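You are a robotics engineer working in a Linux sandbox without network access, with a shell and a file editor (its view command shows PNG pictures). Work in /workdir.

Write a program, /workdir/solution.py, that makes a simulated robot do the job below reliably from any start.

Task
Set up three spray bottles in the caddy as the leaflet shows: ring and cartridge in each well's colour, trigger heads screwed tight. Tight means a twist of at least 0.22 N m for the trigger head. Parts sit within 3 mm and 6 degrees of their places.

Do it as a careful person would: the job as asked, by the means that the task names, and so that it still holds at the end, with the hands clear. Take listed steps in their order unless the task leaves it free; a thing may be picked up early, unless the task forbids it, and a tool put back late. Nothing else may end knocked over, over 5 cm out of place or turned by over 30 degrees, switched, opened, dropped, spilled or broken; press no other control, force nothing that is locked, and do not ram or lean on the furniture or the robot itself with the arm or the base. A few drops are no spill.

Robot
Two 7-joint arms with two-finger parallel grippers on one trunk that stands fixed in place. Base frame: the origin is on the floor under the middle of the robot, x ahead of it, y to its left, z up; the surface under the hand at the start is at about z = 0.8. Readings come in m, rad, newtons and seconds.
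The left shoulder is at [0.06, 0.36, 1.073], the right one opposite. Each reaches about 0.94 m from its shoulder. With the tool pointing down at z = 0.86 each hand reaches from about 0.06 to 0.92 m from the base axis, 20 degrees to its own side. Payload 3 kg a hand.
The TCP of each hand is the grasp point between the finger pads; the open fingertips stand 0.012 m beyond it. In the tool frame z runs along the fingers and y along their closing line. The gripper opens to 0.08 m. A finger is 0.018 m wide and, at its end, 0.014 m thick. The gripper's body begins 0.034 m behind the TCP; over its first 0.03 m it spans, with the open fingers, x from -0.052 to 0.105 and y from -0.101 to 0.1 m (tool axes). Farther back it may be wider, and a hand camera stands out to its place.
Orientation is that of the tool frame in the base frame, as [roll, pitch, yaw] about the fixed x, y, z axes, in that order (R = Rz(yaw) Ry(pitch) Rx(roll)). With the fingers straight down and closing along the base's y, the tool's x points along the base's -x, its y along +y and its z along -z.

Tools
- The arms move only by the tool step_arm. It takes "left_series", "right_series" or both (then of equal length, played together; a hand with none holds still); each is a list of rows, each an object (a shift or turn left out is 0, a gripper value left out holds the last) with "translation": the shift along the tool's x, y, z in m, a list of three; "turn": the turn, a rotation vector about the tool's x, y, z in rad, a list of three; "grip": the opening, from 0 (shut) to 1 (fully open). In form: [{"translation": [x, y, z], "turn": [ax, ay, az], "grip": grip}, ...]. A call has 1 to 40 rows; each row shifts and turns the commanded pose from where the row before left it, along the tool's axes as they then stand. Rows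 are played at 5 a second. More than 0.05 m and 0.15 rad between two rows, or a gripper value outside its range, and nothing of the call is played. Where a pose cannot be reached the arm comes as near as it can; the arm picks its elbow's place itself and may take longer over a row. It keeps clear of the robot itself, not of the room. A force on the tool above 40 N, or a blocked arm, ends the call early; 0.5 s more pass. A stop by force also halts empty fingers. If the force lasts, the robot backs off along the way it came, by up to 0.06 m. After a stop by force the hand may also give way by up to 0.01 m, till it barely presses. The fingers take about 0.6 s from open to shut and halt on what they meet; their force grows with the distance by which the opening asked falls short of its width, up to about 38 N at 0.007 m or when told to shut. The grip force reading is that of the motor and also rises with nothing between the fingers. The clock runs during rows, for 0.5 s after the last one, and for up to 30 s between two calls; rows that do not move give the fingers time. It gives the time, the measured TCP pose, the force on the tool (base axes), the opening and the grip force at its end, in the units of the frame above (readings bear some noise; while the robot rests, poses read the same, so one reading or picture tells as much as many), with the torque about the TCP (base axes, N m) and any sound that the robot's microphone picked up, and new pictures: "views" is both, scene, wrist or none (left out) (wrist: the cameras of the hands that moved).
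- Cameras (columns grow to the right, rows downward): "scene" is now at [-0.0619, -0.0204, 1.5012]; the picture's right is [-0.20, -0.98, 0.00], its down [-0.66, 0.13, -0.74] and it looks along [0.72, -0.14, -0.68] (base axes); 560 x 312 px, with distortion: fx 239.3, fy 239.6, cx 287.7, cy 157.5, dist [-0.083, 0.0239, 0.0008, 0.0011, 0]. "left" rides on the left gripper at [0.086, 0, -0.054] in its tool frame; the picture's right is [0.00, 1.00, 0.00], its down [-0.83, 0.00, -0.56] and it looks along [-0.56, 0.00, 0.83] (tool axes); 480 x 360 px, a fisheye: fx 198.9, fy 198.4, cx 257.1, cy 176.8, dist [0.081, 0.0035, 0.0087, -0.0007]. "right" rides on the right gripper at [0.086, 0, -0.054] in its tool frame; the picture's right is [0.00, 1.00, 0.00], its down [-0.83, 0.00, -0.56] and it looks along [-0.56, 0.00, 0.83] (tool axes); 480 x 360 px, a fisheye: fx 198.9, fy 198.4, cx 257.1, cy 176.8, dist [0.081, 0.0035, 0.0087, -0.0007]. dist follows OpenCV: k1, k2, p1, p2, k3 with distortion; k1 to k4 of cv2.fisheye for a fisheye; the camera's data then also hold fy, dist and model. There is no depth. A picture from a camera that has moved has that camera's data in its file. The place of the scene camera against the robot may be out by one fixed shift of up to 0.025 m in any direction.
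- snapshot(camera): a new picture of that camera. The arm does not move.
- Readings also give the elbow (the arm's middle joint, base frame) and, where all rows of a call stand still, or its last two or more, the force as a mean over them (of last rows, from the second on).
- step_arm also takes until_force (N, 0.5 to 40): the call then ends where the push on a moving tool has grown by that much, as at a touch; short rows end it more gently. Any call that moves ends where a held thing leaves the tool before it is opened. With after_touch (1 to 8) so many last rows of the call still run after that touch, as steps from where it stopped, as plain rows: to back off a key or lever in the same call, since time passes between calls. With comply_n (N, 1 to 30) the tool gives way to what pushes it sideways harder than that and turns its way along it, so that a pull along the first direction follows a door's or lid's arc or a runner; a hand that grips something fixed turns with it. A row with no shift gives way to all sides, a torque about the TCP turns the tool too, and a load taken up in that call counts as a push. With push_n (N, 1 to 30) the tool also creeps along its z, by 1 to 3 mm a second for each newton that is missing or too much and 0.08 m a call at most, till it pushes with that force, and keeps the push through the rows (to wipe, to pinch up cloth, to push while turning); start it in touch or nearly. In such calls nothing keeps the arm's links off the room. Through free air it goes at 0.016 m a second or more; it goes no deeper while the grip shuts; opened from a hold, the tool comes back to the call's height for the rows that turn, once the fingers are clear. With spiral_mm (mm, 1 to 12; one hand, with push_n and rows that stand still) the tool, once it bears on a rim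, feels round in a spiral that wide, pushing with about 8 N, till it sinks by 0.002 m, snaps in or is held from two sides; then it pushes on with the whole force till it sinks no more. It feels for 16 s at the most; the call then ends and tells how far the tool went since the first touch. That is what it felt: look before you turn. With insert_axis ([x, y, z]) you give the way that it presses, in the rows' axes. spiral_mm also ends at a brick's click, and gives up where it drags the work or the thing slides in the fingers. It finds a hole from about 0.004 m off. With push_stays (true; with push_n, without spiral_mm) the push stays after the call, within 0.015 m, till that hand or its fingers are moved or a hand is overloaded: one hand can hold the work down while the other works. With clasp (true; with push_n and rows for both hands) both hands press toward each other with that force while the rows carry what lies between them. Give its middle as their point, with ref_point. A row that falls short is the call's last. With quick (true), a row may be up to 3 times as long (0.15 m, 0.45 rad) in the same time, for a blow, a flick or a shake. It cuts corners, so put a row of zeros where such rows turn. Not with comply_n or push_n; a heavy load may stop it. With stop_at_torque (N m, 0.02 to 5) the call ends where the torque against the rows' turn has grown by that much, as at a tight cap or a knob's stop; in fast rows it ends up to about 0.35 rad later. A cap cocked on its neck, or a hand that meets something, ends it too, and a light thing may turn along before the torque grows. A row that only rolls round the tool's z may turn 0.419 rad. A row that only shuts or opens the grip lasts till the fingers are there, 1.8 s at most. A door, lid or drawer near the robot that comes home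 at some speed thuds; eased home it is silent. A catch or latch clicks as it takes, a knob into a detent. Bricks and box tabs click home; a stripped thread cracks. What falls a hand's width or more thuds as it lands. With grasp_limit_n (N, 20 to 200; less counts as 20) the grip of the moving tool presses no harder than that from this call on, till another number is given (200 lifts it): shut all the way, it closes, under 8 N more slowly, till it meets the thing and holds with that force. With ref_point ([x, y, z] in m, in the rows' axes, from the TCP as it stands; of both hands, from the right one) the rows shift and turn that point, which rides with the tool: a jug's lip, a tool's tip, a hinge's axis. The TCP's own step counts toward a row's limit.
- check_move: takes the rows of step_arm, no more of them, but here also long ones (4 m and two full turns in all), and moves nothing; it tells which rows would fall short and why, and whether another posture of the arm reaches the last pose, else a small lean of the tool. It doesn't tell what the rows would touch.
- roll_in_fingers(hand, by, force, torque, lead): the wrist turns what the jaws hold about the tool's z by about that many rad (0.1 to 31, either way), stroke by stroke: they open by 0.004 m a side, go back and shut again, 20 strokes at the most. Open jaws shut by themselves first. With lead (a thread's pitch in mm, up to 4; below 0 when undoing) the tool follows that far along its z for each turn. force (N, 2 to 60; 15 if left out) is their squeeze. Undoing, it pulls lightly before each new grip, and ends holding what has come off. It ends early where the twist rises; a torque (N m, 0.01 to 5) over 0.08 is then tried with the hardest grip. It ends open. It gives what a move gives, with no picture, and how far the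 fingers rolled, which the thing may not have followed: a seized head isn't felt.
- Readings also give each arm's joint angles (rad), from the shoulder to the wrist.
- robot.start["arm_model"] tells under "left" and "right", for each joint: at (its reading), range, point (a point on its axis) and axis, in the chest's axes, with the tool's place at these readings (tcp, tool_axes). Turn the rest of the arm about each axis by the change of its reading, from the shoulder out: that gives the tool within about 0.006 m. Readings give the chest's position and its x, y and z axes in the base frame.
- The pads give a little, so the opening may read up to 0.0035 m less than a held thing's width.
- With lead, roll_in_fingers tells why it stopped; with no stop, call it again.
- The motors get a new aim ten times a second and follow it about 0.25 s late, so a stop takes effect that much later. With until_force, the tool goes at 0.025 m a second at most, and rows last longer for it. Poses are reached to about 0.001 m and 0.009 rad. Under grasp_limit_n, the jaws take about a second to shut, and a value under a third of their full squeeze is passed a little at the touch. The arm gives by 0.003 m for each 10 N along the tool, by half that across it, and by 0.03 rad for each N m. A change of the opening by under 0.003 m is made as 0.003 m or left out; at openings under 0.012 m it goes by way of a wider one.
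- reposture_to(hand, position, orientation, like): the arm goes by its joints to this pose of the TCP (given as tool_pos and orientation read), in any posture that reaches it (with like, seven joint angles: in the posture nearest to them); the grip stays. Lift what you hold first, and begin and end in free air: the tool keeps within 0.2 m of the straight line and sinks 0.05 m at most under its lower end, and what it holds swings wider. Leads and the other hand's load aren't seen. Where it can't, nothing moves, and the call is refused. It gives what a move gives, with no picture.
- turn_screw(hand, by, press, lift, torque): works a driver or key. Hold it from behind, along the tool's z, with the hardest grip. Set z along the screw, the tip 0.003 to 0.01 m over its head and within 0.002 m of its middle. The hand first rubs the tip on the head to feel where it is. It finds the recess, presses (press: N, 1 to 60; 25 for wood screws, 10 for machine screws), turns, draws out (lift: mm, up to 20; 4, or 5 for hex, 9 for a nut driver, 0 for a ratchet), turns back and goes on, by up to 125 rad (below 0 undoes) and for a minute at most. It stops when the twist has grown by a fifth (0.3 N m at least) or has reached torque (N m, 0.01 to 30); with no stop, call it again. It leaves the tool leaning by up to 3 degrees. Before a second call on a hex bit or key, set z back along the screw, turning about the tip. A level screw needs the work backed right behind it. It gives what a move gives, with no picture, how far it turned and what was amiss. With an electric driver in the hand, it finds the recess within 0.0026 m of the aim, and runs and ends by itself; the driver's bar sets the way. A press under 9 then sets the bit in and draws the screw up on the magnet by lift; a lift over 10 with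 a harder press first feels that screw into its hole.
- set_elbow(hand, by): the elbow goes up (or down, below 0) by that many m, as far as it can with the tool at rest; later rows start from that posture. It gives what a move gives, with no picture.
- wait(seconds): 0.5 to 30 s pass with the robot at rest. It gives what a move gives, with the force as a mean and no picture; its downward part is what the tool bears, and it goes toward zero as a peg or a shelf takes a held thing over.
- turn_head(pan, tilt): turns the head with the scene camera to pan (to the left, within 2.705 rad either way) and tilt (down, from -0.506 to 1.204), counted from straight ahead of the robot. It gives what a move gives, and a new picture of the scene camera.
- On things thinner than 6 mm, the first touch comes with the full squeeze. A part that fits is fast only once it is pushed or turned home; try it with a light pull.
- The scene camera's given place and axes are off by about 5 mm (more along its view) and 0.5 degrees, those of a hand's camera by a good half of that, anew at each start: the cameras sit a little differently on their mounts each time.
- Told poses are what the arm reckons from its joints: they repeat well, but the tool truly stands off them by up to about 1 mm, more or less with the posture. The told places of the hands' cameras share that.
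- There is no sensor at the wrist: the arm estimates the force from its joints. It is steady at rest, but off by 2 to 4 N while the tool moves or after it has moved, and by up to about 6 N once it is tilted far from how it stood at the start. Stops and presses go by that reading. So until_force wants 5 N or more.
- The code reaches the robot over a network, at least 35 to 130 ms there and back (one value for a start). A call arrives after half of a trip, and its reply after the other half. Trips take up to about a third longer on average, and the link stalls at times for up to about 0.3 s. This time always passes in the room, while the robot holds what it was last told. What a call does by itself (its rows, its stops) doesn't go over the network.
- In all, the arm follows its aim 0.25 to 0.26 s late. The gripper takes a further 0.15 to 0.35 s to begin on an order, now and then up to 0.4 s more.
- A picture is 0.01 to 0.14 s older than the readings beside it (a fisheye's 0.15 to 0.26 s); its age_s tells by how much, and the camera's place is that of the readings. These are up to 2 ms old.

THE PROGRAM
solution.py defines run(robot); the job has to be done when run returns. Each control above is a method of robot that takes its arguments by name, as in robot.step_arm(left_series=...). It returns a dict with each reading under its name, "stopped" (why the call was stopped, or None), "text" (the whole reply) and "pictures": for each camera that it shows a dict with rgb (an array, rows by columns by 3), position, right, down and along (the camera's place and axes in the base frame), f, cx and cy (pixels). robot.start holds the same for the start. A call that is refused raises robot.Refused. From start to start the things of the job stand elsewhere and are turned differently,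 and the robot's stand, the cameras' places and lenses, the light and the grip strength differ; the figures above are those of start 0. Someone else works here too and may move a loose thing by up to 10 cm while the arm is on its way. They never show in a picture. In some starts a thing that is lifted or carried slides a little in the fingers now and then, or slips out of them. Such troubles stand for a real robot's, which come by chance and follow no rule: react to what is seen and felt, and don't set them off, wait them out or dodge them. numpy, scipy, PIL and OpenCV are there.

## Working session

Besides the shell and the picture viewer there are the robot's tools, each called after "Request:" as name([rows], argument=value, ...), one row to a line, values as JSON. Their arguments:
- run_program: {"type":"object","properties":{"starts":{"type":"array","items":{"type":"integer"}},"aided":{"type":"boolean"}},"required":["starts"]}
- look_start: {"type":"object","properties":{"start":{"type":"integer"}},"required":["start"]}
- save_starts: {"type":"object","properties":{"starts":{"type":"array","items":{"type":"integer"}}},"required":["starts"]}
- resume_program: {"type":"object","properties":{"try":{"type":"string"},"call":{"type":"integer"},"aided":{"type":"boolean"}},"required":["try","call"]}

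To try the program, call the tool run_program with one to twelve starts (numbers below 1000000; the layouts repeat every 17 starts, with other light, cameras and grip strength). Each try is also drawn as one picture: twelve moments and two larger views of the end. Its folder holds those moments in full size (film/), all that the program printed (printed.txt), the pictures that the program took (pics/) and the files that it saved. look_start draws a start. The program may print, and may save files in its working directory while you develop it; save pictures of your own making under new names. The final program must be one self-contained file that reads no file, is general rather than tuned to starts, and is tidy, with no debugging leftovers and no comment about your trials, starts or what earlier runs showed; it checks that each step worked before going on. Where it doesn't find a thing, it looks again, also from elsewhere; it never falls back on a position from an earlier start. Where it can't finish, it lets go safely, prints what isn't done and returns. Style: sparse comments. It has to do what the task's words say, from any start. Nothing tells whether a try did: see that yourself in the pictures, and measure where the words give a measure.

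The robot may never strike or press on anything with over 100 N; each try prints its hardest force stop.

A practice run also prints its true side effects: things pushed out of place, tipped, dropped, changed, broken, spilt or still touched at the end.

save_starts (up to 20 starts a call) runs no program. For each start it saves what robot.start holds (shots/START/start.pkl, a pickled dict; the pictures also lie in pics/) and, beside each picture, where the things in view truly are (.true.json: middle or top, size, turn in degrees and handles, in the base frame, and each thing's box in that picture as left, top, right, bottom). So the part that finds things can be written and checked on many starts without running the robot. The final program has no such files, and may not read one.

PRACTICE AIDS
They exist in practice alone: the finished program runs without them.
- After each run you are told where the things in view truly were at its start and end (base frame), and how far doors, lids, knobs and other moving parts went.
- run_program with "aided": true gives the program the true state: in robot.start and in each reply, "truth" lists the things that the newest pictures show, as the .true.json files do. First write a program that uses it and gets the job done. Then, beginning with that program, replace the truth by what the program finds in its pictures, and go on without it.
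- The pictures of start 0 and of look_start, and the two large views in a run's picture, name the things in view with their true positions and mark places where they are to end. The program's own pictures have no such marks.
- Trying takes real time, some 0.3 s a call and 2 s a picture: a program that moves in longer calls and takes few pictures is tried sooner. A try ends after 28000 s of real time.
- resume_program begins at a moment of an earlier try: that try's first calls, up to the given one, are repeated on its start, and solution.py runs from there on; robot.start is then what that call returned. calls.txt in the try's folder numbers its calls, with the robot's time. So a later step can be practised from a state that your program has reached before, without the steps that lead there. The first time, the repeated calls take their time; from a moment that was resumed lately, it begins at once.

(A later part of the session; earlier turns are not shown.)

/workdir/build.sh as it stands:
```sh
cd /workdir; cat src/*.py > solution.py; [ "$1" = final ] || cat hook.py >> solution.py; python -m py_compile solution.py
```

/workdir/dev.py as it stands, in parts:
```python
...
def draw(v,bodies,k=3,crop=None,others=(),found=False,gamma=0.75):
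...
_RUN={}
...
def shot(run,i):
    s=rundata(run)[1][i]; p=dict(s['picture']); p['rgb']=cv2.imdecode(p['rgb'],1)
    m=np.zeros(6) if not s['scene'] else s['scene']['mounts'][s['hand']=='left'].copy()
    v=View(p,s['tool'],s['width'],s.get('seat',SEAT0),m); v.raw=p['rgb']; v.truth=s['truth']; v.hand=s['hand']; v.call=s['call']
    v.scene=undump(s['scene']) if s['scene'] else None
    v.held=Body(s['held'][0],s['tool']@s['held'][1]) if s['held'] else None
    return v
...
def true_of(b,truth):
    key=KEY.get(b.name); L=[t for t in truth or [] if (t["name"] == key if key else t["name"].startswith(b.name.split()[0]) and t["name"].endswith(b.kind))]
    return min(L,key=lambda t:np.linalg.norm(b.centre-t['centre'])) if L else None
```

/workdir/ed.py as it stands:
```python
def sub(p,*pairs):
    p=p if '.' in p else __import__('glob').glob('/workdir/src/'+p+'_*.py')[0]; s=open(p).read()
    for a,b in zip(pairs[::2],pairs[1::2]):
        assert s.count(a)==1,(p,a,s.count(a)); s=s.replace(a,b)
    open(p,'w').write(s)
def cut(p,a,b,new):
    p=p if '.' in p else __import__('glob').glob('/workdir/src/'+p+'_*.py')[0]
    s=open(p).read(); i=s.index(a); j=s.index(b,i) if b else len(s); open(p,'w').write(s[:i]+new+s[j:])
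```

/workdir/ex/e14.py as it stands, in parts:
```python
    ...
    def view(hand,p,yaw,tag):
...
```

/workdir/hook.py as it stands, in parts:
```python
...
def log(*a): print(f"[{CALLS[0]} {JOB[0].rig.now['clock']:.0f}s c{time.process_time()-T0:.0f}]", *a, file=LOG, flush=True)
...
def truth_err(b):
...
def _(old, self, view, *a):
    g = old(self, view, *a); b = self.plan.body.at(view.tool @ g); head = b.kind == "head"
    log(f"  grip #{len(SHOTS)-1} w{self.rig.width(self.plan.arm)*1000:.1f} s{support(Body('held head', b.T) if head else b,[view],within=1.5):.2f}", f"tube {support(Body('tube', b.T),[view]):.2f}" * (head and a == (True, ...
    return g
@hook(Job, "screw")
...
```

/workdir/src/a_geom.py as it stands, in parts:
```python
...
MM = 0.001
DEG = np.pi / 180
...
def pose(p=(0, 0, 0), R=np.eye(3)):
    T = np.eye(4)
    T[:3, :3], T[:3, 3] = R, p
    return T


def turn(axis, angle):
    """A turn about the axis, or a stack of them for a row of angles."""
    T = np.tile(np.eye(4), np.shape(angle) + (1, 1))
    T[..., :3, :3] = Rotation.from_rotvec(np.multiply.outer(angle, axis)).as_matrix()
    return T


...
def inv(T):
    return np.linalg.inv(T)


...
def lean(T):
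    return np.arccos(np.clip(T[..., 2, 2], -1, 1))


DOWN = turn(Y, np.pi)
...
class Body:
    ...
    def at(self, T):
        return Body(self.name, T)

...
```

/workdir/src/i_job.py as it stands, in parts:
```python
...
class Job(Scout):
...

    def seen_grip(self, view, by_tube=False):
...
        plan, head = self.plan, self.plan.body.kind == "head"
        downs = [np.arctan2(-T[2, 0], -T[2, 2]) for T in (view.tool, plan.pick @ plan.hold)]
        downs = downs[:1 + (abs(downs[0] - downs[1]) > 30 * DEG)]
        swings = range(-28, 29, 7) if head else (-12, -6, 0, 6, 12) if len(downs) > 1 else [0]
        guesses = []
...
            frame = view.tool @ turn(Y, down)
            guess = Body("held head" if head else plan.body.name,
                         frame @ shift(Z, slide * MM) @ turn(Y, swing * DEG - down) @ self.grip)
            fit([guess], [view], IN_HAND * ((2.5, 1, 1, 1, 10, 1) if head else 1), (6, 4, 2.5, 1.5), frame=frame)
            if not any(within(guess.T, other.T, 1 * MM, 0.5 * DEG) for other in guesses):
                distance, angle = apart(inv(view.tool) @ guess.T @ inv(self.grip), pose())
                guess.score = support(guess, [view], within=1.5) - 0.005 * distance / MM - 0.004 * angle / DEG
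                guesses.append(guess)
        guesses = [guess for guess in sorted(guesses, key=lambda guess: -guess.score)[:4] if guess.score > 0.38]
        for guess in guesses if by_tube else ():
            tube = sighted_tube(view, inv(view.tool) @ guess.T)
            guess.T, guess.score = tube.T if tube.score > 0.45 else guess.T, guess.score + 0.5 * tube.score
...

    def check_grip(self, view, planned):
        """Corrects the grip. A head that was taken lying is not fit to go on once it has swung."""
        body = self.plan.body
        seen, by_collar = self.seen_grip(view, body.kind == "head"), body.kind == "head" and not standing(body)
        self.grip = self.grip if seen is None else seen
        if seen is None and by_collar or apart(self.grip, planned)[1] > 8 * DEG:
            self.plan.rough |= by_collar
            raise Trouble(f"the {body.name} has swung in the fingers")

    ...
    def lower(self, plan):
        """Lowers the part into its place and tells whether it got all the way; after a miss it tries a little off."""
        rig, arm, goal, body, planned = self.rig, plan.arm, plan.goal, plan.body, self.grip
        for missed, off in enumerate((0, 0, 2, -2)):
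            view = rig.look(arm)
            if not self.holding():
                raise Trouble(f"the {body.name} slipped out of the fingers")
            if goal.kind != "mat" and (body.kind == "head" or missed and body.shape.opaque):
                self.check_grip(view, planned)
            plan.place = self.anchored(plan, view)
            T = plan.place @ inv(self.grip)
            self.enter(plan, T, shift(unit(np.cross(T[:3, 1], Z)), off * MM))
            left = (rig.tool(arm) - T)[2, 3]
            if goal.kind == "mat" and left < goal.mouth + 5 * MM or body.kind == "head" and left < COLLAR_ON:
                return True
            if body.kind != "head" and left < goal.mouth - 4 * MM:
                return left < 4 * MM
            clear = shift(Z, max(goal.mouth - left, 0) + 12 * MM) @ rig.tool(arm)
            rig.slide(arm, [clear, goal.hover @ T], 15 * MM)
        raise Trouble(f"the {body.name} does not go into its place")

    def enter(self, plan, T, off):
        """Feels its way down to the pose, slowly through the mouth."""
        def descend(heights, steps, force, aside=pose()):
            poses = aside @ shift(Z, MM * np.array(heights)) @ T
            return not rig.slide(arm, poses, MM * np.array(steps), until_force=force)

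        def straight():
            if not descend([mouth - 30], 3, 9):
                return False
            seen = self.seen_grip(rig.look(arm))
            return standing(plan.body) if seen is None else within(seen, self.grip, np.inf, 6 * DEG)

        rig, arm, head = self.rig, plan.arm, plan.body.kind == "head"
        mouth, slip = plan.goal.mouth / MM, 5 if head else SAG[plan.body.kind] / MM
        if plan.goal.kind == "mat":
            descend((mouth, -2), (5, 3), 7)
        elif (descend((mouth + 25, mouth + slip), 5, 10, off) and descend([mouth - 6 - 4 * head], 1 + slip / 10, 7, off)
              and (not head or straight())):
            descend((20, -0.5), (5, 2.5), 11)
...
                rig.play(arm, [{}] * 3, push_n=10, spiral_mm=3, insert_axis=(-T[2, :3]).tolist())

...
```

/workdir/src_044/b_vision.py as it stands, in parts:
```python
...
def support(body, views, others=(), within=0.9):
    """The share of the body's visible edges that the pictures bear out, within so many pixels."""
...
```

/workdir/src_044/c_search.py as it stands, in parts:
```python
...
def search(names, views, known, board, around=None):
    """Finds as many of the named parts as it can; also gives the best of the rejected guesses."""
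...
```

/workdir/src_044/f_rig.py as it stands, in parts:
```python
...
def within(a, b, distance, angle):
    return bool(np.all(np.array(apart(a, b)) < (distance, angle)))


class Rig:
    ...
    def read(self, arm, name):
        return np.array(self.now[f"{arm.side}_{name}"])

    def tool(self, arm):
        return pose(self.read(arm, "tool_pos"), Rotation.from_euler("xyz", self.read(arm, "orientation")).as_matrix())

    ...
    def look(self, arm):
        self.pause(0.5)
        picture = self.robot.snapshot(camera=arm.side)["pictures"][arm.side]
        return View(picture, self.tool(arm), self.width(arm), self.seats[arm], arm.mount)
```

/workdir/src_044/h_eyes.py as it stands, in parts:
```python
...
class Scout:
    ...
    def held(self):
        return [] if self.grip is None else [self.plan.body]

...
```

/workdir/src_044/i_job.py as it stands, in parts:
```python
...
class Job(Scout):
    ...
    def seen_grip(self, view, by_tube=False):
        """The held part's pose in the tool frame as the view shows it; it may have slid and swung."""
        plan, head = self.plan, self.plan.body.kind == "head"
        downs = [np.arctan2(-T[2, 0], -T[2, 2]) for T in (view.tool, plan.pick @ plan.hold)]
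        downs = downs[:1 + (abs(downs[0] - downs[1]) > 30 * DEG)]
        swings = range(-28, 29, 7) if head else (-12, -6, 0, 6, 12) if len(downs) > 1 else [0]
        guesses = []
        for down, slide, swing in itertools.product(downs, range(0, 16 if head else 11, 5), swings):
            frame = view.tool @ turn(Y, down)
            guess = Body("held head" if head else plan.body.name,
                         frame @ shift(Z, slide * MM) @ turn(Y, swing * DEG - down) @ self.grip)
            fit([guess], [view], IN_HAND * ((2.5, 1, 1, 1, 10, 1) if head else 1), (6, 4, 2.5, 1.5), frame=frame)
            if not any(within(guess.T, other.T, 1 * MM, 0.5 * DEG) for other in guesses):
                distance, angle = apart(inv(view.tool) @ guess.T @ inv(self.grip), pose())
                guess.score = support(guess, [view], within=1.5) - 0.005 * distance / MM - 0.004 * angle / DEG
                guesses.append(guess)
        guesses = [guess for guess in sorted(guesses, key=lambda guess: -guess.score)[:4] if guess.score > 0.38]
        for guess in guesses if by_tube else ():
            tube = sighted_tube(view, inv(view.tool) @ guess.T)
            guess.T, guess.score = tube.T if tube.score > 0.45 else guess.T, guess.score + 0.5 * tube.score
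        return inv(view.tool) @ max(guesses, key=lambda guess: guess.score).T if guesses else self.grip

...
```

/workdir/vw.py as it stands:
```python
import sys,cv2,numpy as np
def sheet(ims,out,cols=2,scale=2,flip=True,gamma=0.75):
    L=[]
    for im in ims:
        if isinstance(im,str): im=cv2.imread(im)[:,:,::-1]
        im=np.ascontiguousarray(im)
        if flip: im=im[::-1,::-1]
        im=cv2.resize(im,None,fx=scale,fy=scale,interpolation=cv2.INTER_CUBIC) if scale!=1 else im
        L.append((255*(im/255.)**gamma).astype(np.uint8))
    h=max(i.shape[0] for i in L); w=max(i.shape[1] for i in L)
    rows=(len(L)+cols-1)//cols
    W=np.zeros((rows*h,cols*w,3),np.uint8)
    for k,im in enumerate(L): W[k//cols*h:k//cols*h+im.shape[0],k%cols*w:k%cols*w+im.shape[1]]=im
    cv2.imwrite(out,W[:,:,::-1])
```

```bash
cd /workdir; python - <<'E'
s=open('hook.py').read()
s=s.replace("    g = old(self, view, *a); b = self.plan","    g = old(self, view, *a)\n    if g is None: log(f'  grip #{len(SHOTS)-1} NONE', truth_err(self.plan.body.at(view.tool @ self.grip))); return g\n    b = self.plan")
open('hook.py','w').write(s)
E
cat > t43.py <<'E'
from dev import *
import re,types,inspect
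src=open('src/i_job.py').read(); a=src.index('    def seen_grip'); b=src.index('    def check_grip')
import textwrap
exec(textwrap.dedent(src[a:b]).replace('range(-10,','range(0,').replace('def seen_grip','def old_grip'))
n=0
for f in sys.argv[1:]:
    run=f.split('/')[1]
    for l in open(f):
        m=re.search(r'grip #(\d+) w',l)
        if not m: continue
        v=shot(run,int(m[1]))
        if not v.held or v.held.kind!='head': continue
        grip=inv(v.tool)@v.held.T
        j=types.SimpleNamespace(grip=grip,plan=types.SimpleNamespace(body=v.held,pick=pose(),hold=turn(Y,16*DEG*(lean(grip)<150*DEG))@DOWN))
        A,B=old_grip(j,v,'tube' in l),Job.seen_grip(j,v,'tube' in l); n+=1
        if A is None or B is None or not within(A,B,.5*MM,.4*DEG):
            t=true_of(v.held,v.truth); e=lambda g: None if g is None else (((v.held.at(v.tool@g).centre-t['centre'])*1000).round(1),round(lean(v.tool@g)/DEG,1))
            print(run,m[1],'tube' in l,e(A),e(B),t['tilt'],flush=True)
    _RUN.clear() if '_RUN' in globals() else None
print(n)
E
export OMP_NUM_THREADS=1; L=$(ls runs/044_*/log.txt); (timeout 570 python t43.py $(echo "$L" | head -6) > m4.txt 2>&1 &); timeout 570 python t43.py $(echo "$L" | tail -6) > m14.txt 2>&1; sleep 15; cat m4.txt m14.txt
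```

```text
044_start160 44 False (array([0.6, 0.9, 0.8]), np.float64(0.8)) (array([ 0.2, -1.5,  1.6]), np.float64(2.8)) 0
044_start160 54 True (array([ 1. ,  0.3, -0.1]), np.float64(0.7)) (array([1.1, 0.9, 1.2]), np.float64(0.3)) 1
044_start160 55 False (array([1.1, 0.8, 1.2]), np.float64(0.9)) (array([ 0.6, -1.5,  1.4]), np.float64(2.9)) 0
044_start160 71 True (array([0.2, 0.3, 0.3]), np.float64(0.1)) (array([0.2, 0.6, 1.7]), np.float64(0.9)) 0
044_start160 72 False (array([0.7, 1. , 0.9]), np.float64(1.1)) (array([ 0.3, -1. ,  2.1]), np.float64(1.4)) 0
044_start162 43 True (array([ 0.7, -0.2,  0.4]), np.float64(0.1)) (array([0.8, 0.2, 1.7]), np.float64(1.0)) 0
044_start162 44 False (array([0. , 0.4, 0.1]), np.float64(0.9)) (array([-0.6, -2.5,  1.2]), np.float64(2.7)) 0
044_start162 54 True (array([0.5, 0.3, 0.9]), np.float64(0.2)) (array([0.6, 0.8, 2.3]), np.float64(0.8)) 0
044_start162 55 False (array([0.6, 0.7, 0.6]), np.float64(1.1)) (array([-0.1, -2.4,  1.1]), np.float64(3.2)) 0
044_start162 70 True (array([-0.5,  0.1,  0.4]), np.float64(0.9)) (array([-0.3,  0.9,  1.5]), np.float64(0.5)) 1
044_start162 71 False (array([0.3, 0.9, 1.3]), np.float64(1.3)) (array([-0.2, -1.8,  2.9]), np.float64(1.9)) 0
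044_start164 54 True (array([ 0.1,  0.7, -0.3]), np.float64(0.3)) (array([0. , 0.2, 2. ]), np.float64(0.5)) 0
044_start164 55 False (array([-0.5, -0.4,  2.5]), np.float64(0.8)) (array([-0.8, -1.5,  4.4]), np.float64(1.7)) 0
044_start164 63 True (array([ 0.1, -0.4,  0.6]), np.float64(0.1)) (array([ 0. , -0.9,  4.8]), np.float64(0.8)) 0
044_start164 64 False (array([0.8, 0.6, 2.1]), np.float64(1.1)) (array([ 0.5, -1. ,  4.2]), np.float64(1.0)) 0
044_start166 47 True None None 60
044_start166 48 False None None 60
044_start166 74 True None (array([0.4, 1. , 0.1]), np.float64(9.4)) 11
044_start166 75 False None (array([-0.5,  0.6, -0. ]), np.float64(10.2)) 12
044_start166 89 True (array([-0.4,  0.1,  0.2]), np.float64(0.3)) (array([-0.3,  0.5,  1.7]), np.float64(1.1)) 0
044_start166 90 False (array([0.9, 0.3, 0.1]), np.float64(0.8)) (array([ 0.3, -2.5,  1. ]), np.float64(3.1)) 0
044_start166 106 False (array([0.3, 0.8, 1. ]), np.float64(0.6)) (array([-0.2, -1.7,  1.8]), np.float64(3.1)) 0
044_start167 47 True (array([-0.6,  0.7,  1.1]), np.float64(0.4)) (array([-0.5,  1.4,  2.1]), np.float64(0.5)) 0
044_start167 55 True (array([-0.2,  0.9, -0.3]), np.float64(1.0)) (array([-0.1,  0.8,  1.3]), np.float64(1.3)) 1
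044_start167 63 True (array([0.4, 2.2, 1.2]), np.float64(1.7)) (array([0.2, 1.4, 1.4]), np.float64(3.0)) 2
044_start167 108 True (array([-0. ,  0.4,  0. ]), np.float64(0.6)) (array([0.1, 1. , 1.2]), np.float64(1.5)) 1
044_start167 109 False (array([0.1, 1.3, 1.3]), np.float64(1.1)) (array([-0.3, -1.1,  1.7]), np.float64(2.5)) 0
77
044_start170 47 True (array([ 0.1,  0.2, -0.1]), np.float64(0.3)) (array([ 0. , -0. ,  3.2]), np.float64(1.0)) 0
044_start170 48 False (array([0.4, 1.2, 0.6]), np.float64(0.2)) (array([-0.4, -1.9,  5.8]), np.float64(2.3)) 0
044_start170 59 True (array([-0.3,  0.2,  1.8]), np.float64(0.2)) (array([-0.3,  0.2,  4.5]), np.float64(0.6)) 0
044_start170 60 False (array([ 5. , 24.6, 11.8]), np.float64(22.2)) (array([ 0.1, -1. ,  4.2]), np.float64(0.8)) 0
044_start170 61 True (array([-0. , -0.6,  2.2]), np.float64(0.2)) (array([-0.1, -0.6,  5. ]), np.float64(0.8)) 0
044_start170 62 False (array([ 5.2, 24. , 11.9]), np.float64(22.3)) (array([ 0.5, -1. ,  4.2]), np.float64(0.2)) 0
044_start170 63 True (array([ 0.4, -0.5,  1.3]), np.float64(0.1)) (array([ 0.3, -0.8,  4.5]), np.float64(0.5)) 0
044_start170 64 False (array([0.8, 0.9, 2.7]), np.float64(0.9)) (array([ 0.5, -0.6,  5. ]), np.float64(0.6)) 0
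044_start170 75 True (array([-0.1,  1.1, -0.2]), np.float64(0.3)) (array([-0.2,  0.8,  3.5]), np.float64(0.6)) 0
044_start171 46 True (array([ 0.3, -0.3, -0.4]), np.float64(0.5)) (array([ 0.4, -0. ,  1.5]), np.float64(1.0)) 1
044_start171 47 False (array([0.1, 0.4, 0.7]), np.float64(1.0)) (array([-0.4, -2.1,  1.2]), np.float64(2.7)) 0
044_start171 57 True (array([-0.5, -0. , -0.3]), np.float64(0.1)) (array([-0.5,  0.4,  0.8]), np.float64(1.0)) 0
044_start171 58 False (array([0.3, 0.2, 0.2]), np.float64(0.5)) (array([-0.1, -2.2,  0.6]), np.float64(3.3)) 0
044_start171 73 True (array([ 0.1, -0.8,  0.8]), np.float64(0.2)) (array([0.2, 0. , 1.6]), np.float64(0.8)) 0
044_start171 74 False (array([0.2, 0.6, 0.9]), np.float64(0.9)) (array([-0.3, -2. ,  2.4]), np.float64(2.3)) 0
044_start172 53 True (array([-0.1,  0.3,  1.1]), np.float64(0.4)) (array([-0.1,  0.1,  3.6]), np.float64(0.5)) 0
044_start172 54 False (array([0.4, 0.9, 0.7]), np.float64(0.7)) (array([ 0. , -1.3,  2.4]), np.float64(1.5)) 0
044_start172 62 False (array([0.1, 0.7, 0.9]), np.float64(1.0)) (array([-0.4, -1.8,  2.5]), np.float64(1.8)) 0
044_start172 69 True (array([0.1, 0. , 0.7]), np.float64(0.5)) (array([0.1, 0.1, 2.4]), np.float64(0.5)) 0
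044_start172 70 False (array([0.9, 1.4, 1. ]), np.float64(0.6)) (array([ 0.5, -0.5,  2.1]), np.float64(1.7)) 0
044_start173 49 True (array([ 0.2, -0.6,  0.6]), np.float64(0.6)) (array([ 0.2, -1.3,  3.5]), np.float64(1.1)) 1
044_start173 50 False (array([0.1, 0.4, 0.3]), np.float64(0.8)) (array([-0.6, -2.3,  1.8]), np.float64(2.4)) 0
044_start173 64 True (array([ 0.6,  0.2, -0.7]), np.float64(0.6)) (array([0.6, 0.1, 1.3]), np.float64(1.1)) 1
044_start174 53 True (array([-0.4, -0.8,  1.3]), np.float64(0.7)) (array([-0.4, -1. ,  2.2]), np.float64(0.7)) 0
044_start174 54 False (array([-0.8, -2.6,  3.5]), np.float64(1.4)) (array([-0.9, -3.2,  4.5]), np.float64(1.8)) 0
044_start174 65 True (array([-0. , -0.9,  0.3]), np.float64(0.3)) (array([-0.2, -1.5,  4.9]), np.float64(1.0)) 0
044_start174 66 False (array([-0. , -0.5,  1.5]), np.float64(0.8)) (array([-0.6, -3.1,  4.7]), np.float64(2.2)) 0
044_start174 77 True (array([ 0.2, -0.6,  0.1]), np.float64(0.4)) (array([ 0.1, -1.2,  2.8]), np.float64(0.6)) 0
044_start174 78 False (array([-0.6, -0.7,  2. ]), np.float64(0.3)) (array([-0.7, -1.4,  3.2]), np.float64(0.8)) 0
044_start181 62 True (array([ 0.2, -0. ,  0.3]), np.float64(0.3)) (array([ 0.2, -0.3,  4.7]), np.float64(1.3)) 0
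044_start181 63 False (array([-0.3,  1.1,  0. ]), np.float64(1.1)) (array([-0.7, -1.3,  4. ]), np.float64(0.6)) 0
76
```

```bash
cd /workdir; python - <<'E'
from ed import *
sub('i','''        guesses = []
        for down, slide, swing in itertools.product(downs, range(-10, 16 if head else 11, 5), swings):
''','''        guesses, slides = [], (0, 5, 10, 15, -5, -10) if head else (0, 5, 10)
        for slide, down, swing in itertools.product(slides, downs, swings):
''','''                guess.score = support(guess, [view], within=1.5) - 0.005 * distance / MM - 0.004 * angle / DEG
''','''                doubt = 0.005 * distance / MM + 0.004 * angle / DEG + 0.14 * (slide < 0)
                guess.score = support(guess, [view], within=1.5) - doubt
''')
s=open('t43.py').read().replace(".replace('range(-10,','range(0,')",".replace(', -5, -10)',')')")
s=s.replace("round(lean(v.tool@g)/DEG,1))","float(round(lean(v.tool@g)/DEG,1)))")
open('t43.py','w').write(s)
E
sed -n '/def seen_grip/,/def anchored/p' src/i_job.py
export OMP_NUM_THREADS=1; L=$(ls runs/044_*/log.txt); (timeout 540 python t43.py $(echo "$L" | head -6) > m4.txt 2>&1 &); timeout 540 python t43.py $(echo "$L" | tail -6) > m14.txt 2>&1; sleep 20; cat m4.txt m14.txt | sed 's/array//g'
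```

```text
    def seen_grip(self, view, by_tube=False):
        """The held part's pose in the tool frame as the view shows it, or None; it may have slid and swung."""
        plan, head = self.plan, self.plan.body.kind == "head"
        downs = [np.arctan2(-T[2, 0], -T[2, 2]) for T in (view.tool, plan.pick @ plan.hold)]
        downs = downs[:1 + (abs(downs[0] - downs[1]) > 30 * DEG)]
        swings = range(-28, 29, 7) if head else (-12, -6, 0, 6, 12) if len(downs) > 1 else [0]
        guesses, slides = [], (0, 5, 10, 15, -5, -10) if head else (0, 5, 10)
        for slide, down, swing in itertools.product(slides, downs, swings):
            frame = view.tool @ turn(Y, down)
            guess = Body("held head" if head else plan.body.name,
                         frame @ shift(Z, slide * MM) @ turn(Y, swing * DEG - down) @ self.grip)
            fit([guess], [view], IN_HAND * ((2.5, 1, 1, 1, 10, 1) if head else 1), (6, 4, 2.5, 1.5), frame=frame)
            if not any(within(guess.T, other.T, 1 * MM, 0.5 * DEG) for other in guesses):
                distance, angle = apart(inv(view.tool) @ guess.T @ inv(self.grip), pose())
                doubt = 0.005 * distance / MM + 0.004 * angle / DEG + 0.14 * (slide < 0)
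                guess.score = support(guess, [view], within=1.5) - doubt
                guesses.append(guess)
        guesses = [guess for guess in sorted(guesses, key=lambda guess: -guess.score)[:4] if guess.score > 0.38]
        for guess in guesses if by_tube else ():
            tube = sighted_tube(view, inv(view.tool) @ guess.T)
            guess.T, guess.score = tube.T if tube.score > 0.45 else guess.T, guess.score + 0.5 * tube.score
        return inv(view.tool) @ max(guesses, key=lambda guess: guess.score).T if guesses else None

    def check_grip(self, view, planned):
        """Corrects the grip. A head that was taken lying is not fit to go on once it has swung."""
        body = self.plan.body
        seen, by_collar = self.seen_grip(view, body.kind == "head"), body.kind == "head" and not standing(body)
        self.grip = self.grip if seen is None else seen
        if seen is None and by_collar or apart(self.grip, planned)[1] > 8 * DEG:
            self.plan.rough |= by_collar
            raise Trouble(f"the {body.name} has swung in the fingers")

    def anchored(self, plan, view):
044_start166 47 True None None 60
044_start166 48 False None None 60
044_start166 74 True None (([0.4, 1. , 0.1]), 9.4) 11
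044_start166 75 False None (([-0.5,  0.6, -0. ]), 10.2) 12
77
76
```

```bash
cd /workdir; grep -E "grip #(59|6[0-4])" -A1 runs/044_start170/log.txt | cut -c1-160; python - <<'E'
from dev import *
ims=[]
for i in (59,60,64):
    v=shot('044_start170',i); b=Body('held head',v.held.T)
    ims.append(draw(v,[b],k=2.2)[150:750,250:850]); print(i,support(b,[v],within=1.5))
cv2.imwrite('v/a.png',np.hstack(ims)[...,::-1])
E
```

```text
[376 769s c57]   grip #59 w18.9 s0.60 tube 0.88 [ 0.3 -0.4 -1.9] [ 0.1 -0.3  0. ] err[-0.3  0.2  1.8] tilt 0/0 yaw 169.0
[376 769s c57]   track caddy #59 s0.68 d[0.2 0. ] -0.1 err[ 0.3  0.8 -1.1] tilt 0/0 yaw -90.0
--
[381 780s c58]   grip #60 w18.9 s0.73  [-50.8   0.  -23.7] [ -0. -22.  -0.] err[ 5.  24.6 11.8] tilt 22/0 yaw 169.0
[381 780s c58]   enter left 74.5 w18.9 err[-0.3  0.2  1.8] tilt 0/0 yaw 169.0
[384 784s c59]   grip #61 w18.9 s0.58 tube 0.97 [-0.   0.2 -0.2] [-0.1 -0.1 -0. ] err[-0.  -0.6  2.2] tilt 0/0 yaw 169.0
[384 784s c59]   track caddy #61 s0.65 d[-0.  -0.4] 0.0 err[ 0.2  0.4 -1.1] tilt 0/0 yaw -90.0
--
[389 794s c59]   grip #62 w18.9 s0.74  [-50.5   0.  -23.8] [ -0.  -21.9  -0. ] err[ 5.2 24.  11.9] tilt 22/0 yaw 169.0
[389 794s c59]   enter left 75.3 w18.9 err[-0.  -0.6  2.2] tilt 0/0 yaw 169.0
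[392 798s c60]   grip #63 w18.9 s0.59 tube 0.96 [ 0.1 -0.2 -0.1] [ 0.1 -0.   0. ] err[ 0.4 -0.5  1.3] tilt 0/0 yaw 169.0
[392 798s c60]   track caddy #63 s0.69 d[0.6 0.7] -0.0 err[ 0.9  1.1 -1.1] tilt 0/0 yaw -90.0
--
[397 808s c61]   grip #64 w18.9 s0.64  [-2.   0.  -0.9] [-0.  -0.9  0. ] err[0.8 0.9 2.7] tilt 1/0 yaw 169.0
[398 814s c61]   slide off [-0.5 -0.5  3. ] [-0.1  0.2 -0.1] [-1.9 -1.4  9.1]
59 0.5238021056258477
60 0.5832608752087435
64 0.5355783009327155
```

View /workdir/v/a.png

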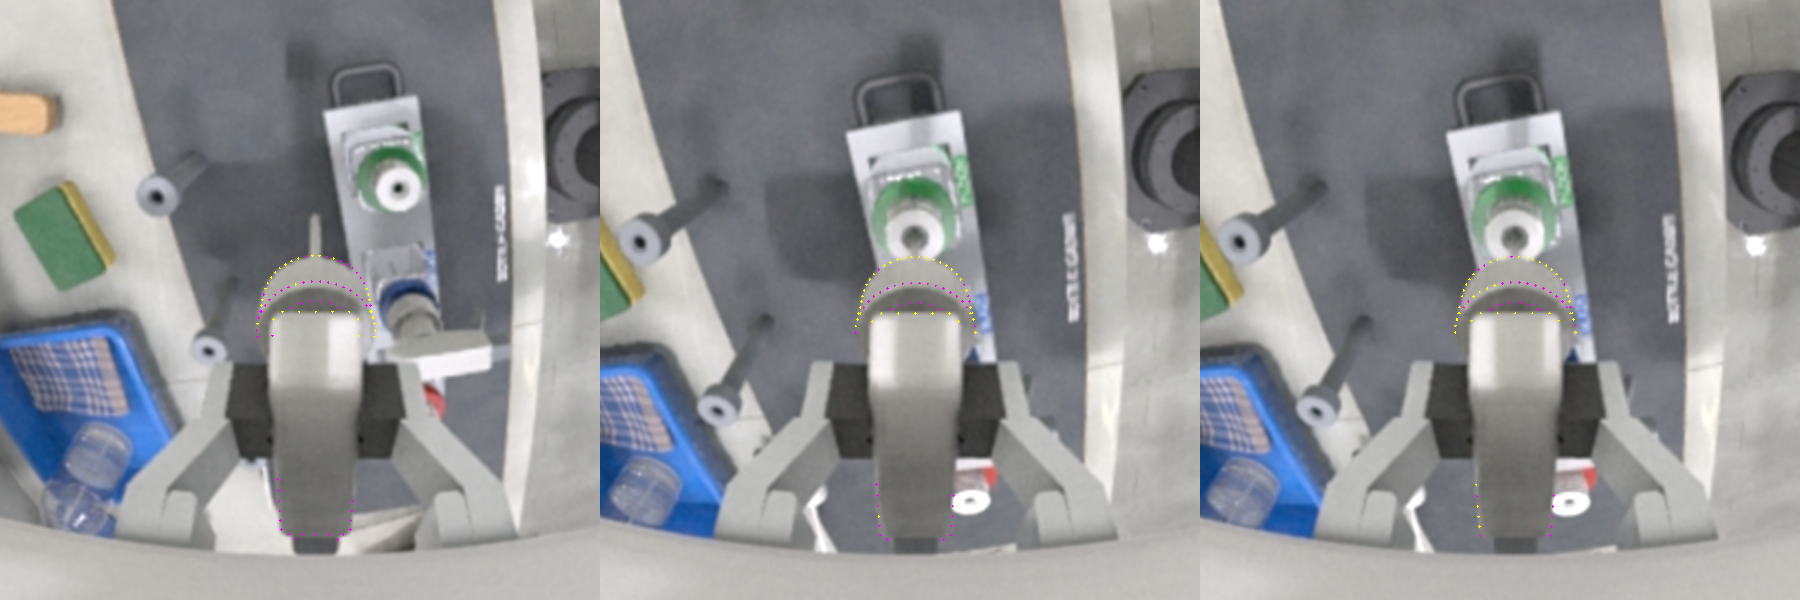

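```bash
cd /workdir; python - <<'E'
from ed import *
sub('i','''            if not descend([mouth - 30], 3, 9):
                return False
            seen = self.seen_grip(rig.look(arm))
''','''            view = rig.look(arm)
            if support(Body("held head", view.tool @ self.grip), [view], within=1.5) > 0.45:
                return True
            seen = self.seen_grip(view)
''','''(not head or straight())''','''(not head or descend([mouth - 30], 3, 9) and straight())''')
E
sed -n '/    def enter/,/# Screwing/p' src/i_job.py; grep -c refused runs/044_start166/log.txt; sed -n '245,249p' runs/044_start166/calls.txt
echo "044_start166 247" > resume.txt; sh build.sh
```

```text
    def enter(self, plan, T, off):
        """Feels its way down to the pose, slowly through the mouth."""
        def descend(heights, steps, force, aside=pose()):
            poses = aside @ shift(Z, MM * np.array(heights)) @ T
            return not rig.slide(arm, poses, MM * np.array(steps), until_force=force)

        def straight():
            view = rig.look(arm)
            if support(Body("held head", view.tool @ self.grip), [view], within=1.5) > 0.45:
                return True
            seen = self.seen_grip(view)
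            return standing(plan.body) if seen is None else within(seen, self.grip, np.inf, 6 * DEG)

        rig, arm, head = self.rig, plan.arm, plan.body.kind == "head"
        mouth, slip = plan.goal.mouth / MM, 5 if head else SAG[plan.body.kind] / MM
        if plan.goal.kind == "mat":
            descend((mouth, -2), (5, 3), 7)
        elif (descend((mouth + 25, mouth + slip), 5, 10, off) and descend([mouth - 6 - 4 * head], 1 + slip / 10, 7, off)
              and (not head or descend([mouth - 30], 3, 9) and straight())):
            descend((20, -0.5), (5, 2.5), 11)
            if head and 4 * MM < (rig.tool(arm) - T)[2, 3] < COLLAR_ON:
                rig.play(arm, [{}] * 3, push_n=10, spiral_mm=3, insert_axis=(-T[2, :3]).tolist())

    # Screwing a head on
0
245 459.8 s step_arm
246 460.8 s wait
247 460.9 s snapshot
248 464.8 s reposture_to
249 466.6 s reposture_to
```

```bash
cd /workdir && cat resume.txt && cat build.sh && wc -l src/*.py solution.py && ls runs | tail -20
```

```text
044_start166 247
cd /workdir; cat src/*.py > solution.py; [ "$1" = final ] || cat hook.py >> solution.py; python -m py_compile solution.py
   281 src/a_geom.py
   196 src/b_vision.py
   228 src/c_search.py
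   177 src/d_arm.py
   419 src/e_plan.py
    97 src/f_rig.py
   106 src/g_scene.py
   225 src/h_eyes.py
   462 src/i_job.py
  2311 solution.py
  4502 total
042_start141
042_start142
042_start144
042_start146
042_start148
042_start151
042_start152
043_start141
044_start157
044_start160
044_start162
044_start164
044_start166
044_start167
044_start170
044_start171
044_start172
044_start173
044_start174
044_start181
```

Request:
resume_program(try="044_start166", call=247, aided=true)

```text
start 166: the program ran to its end; ended at 1030 s after 259 calls; force stops 0; side effects: none; picture: runs/045_start166/film.png
truly, at the start (base frame, m): square bottle middle [0.433, 0.137, 0.87], turned 89.0 degrees; red code ring middle [0.458, -0.303, 0.818], turned 156.0 degrees; red refill cartridge middle [0.557, -0.423, 0.836], turned 120.0 degrees; square bottle middle [0.413, -0.006, 0.87], turned 23.0 degrees; blue code ring middle [0.479, -0.559, 0.818], turned 20.0 degrees; blue refill cartridge middle [0.574, -0.561, 0.836], turned -65.0 degrees; square bottle middle [0.532, 0.054, 0.87], turned -26.0 degrees; green code ring middle [0.431, -0.458, 0.818], turned -44.0 degrees; green refill cartridge middle [0.703, -0.55, 0.836], turned -7.0 degrees; trigger head middle [0.668, -0.11, 0.836], turned 140.0 degrees; trigger head middle [0.654, 0.026, 0.836], turned 51.0 degrees; trigger head middle [0.648, -0.294, 0.836], turned -175.0 degrees; bottle caddy middle [0.535, -0.18, 0.833], turned -90.0 degrees; bottle caddy board middle [0.57, -0.18, 0.863], turned -90.0 degrees; bottle caddy leaflet middle [0.526, 0.471, 0.933], turned -83.0 degrees; sponge middle [0.84, -0.26, 0.816]
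truly, at the end (base frame, m): square bottle middle [0.536, -0.079, 0.874], turned 85.0 degrees; red code ring middle [0.535, -0.079, 0.908], turned -59.0 degrees; red refill cartridge middle [0.536, -0.079, 0.911], turned 75.0 degrees; square bottle middle [0.535, -0.179, 0.874], turned -5.0 degrees; blue code ring middle [0.535, -0.179, 0.908], turned 89.0 degrees; square bottle middle [0.535, -0.279, 0.874], turned -5.0 degrees; green code ring middle [0.535, -0.279, 0.908], turned 12.0 degrees; green refill cartridge middle [0.536, -0.279, 0.911], turned -45.0 degrees; trigger head middle [0.522, -0.178, 0.904], turned -92.0 degrees; trigger head middle [0.522, -0.279, 0.904], turned -88.0 degrees; trigger head middle [0.522, -0.079, 0.904], turned -91.0 degrees; bottle caddy leaflet middle [0.526, 0.471, 0.933], turned -83.0 degrees
truly, parts that move: blue trigger turns from 0 (shut) to 30 (open) degrees: -0 at the start, -0 to -0 on the way, -0 at the end; kitchen cleaner trigger turns from 0 (shut) to 20 (open) degrees: -0 at the start, -0 to -0 on the way, -0 at the end; left double base unit door turns from 0 (shut) to 108 (open) degrees: 0 at the start, 0 to 0 on the way, 0 at the end; top drawer slides from 0 (shut) to 475 (open) mm: 0 at the start, 0 to 0 on the way, 0 at the end; right double base unit door turns from 0 (shut) to 108 (open) degrees: 0 at the start, 0 to 0 on the way, 0 at the end; blue nozzle turns from 0 (shut) to 90 (open) degrees: 0 at the start, 0 to 0 on the way, 0 at the end
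Trying again: the head has swung in the fingers.
Trying again: the head is not where it was put.
All three bottles are set up.
```

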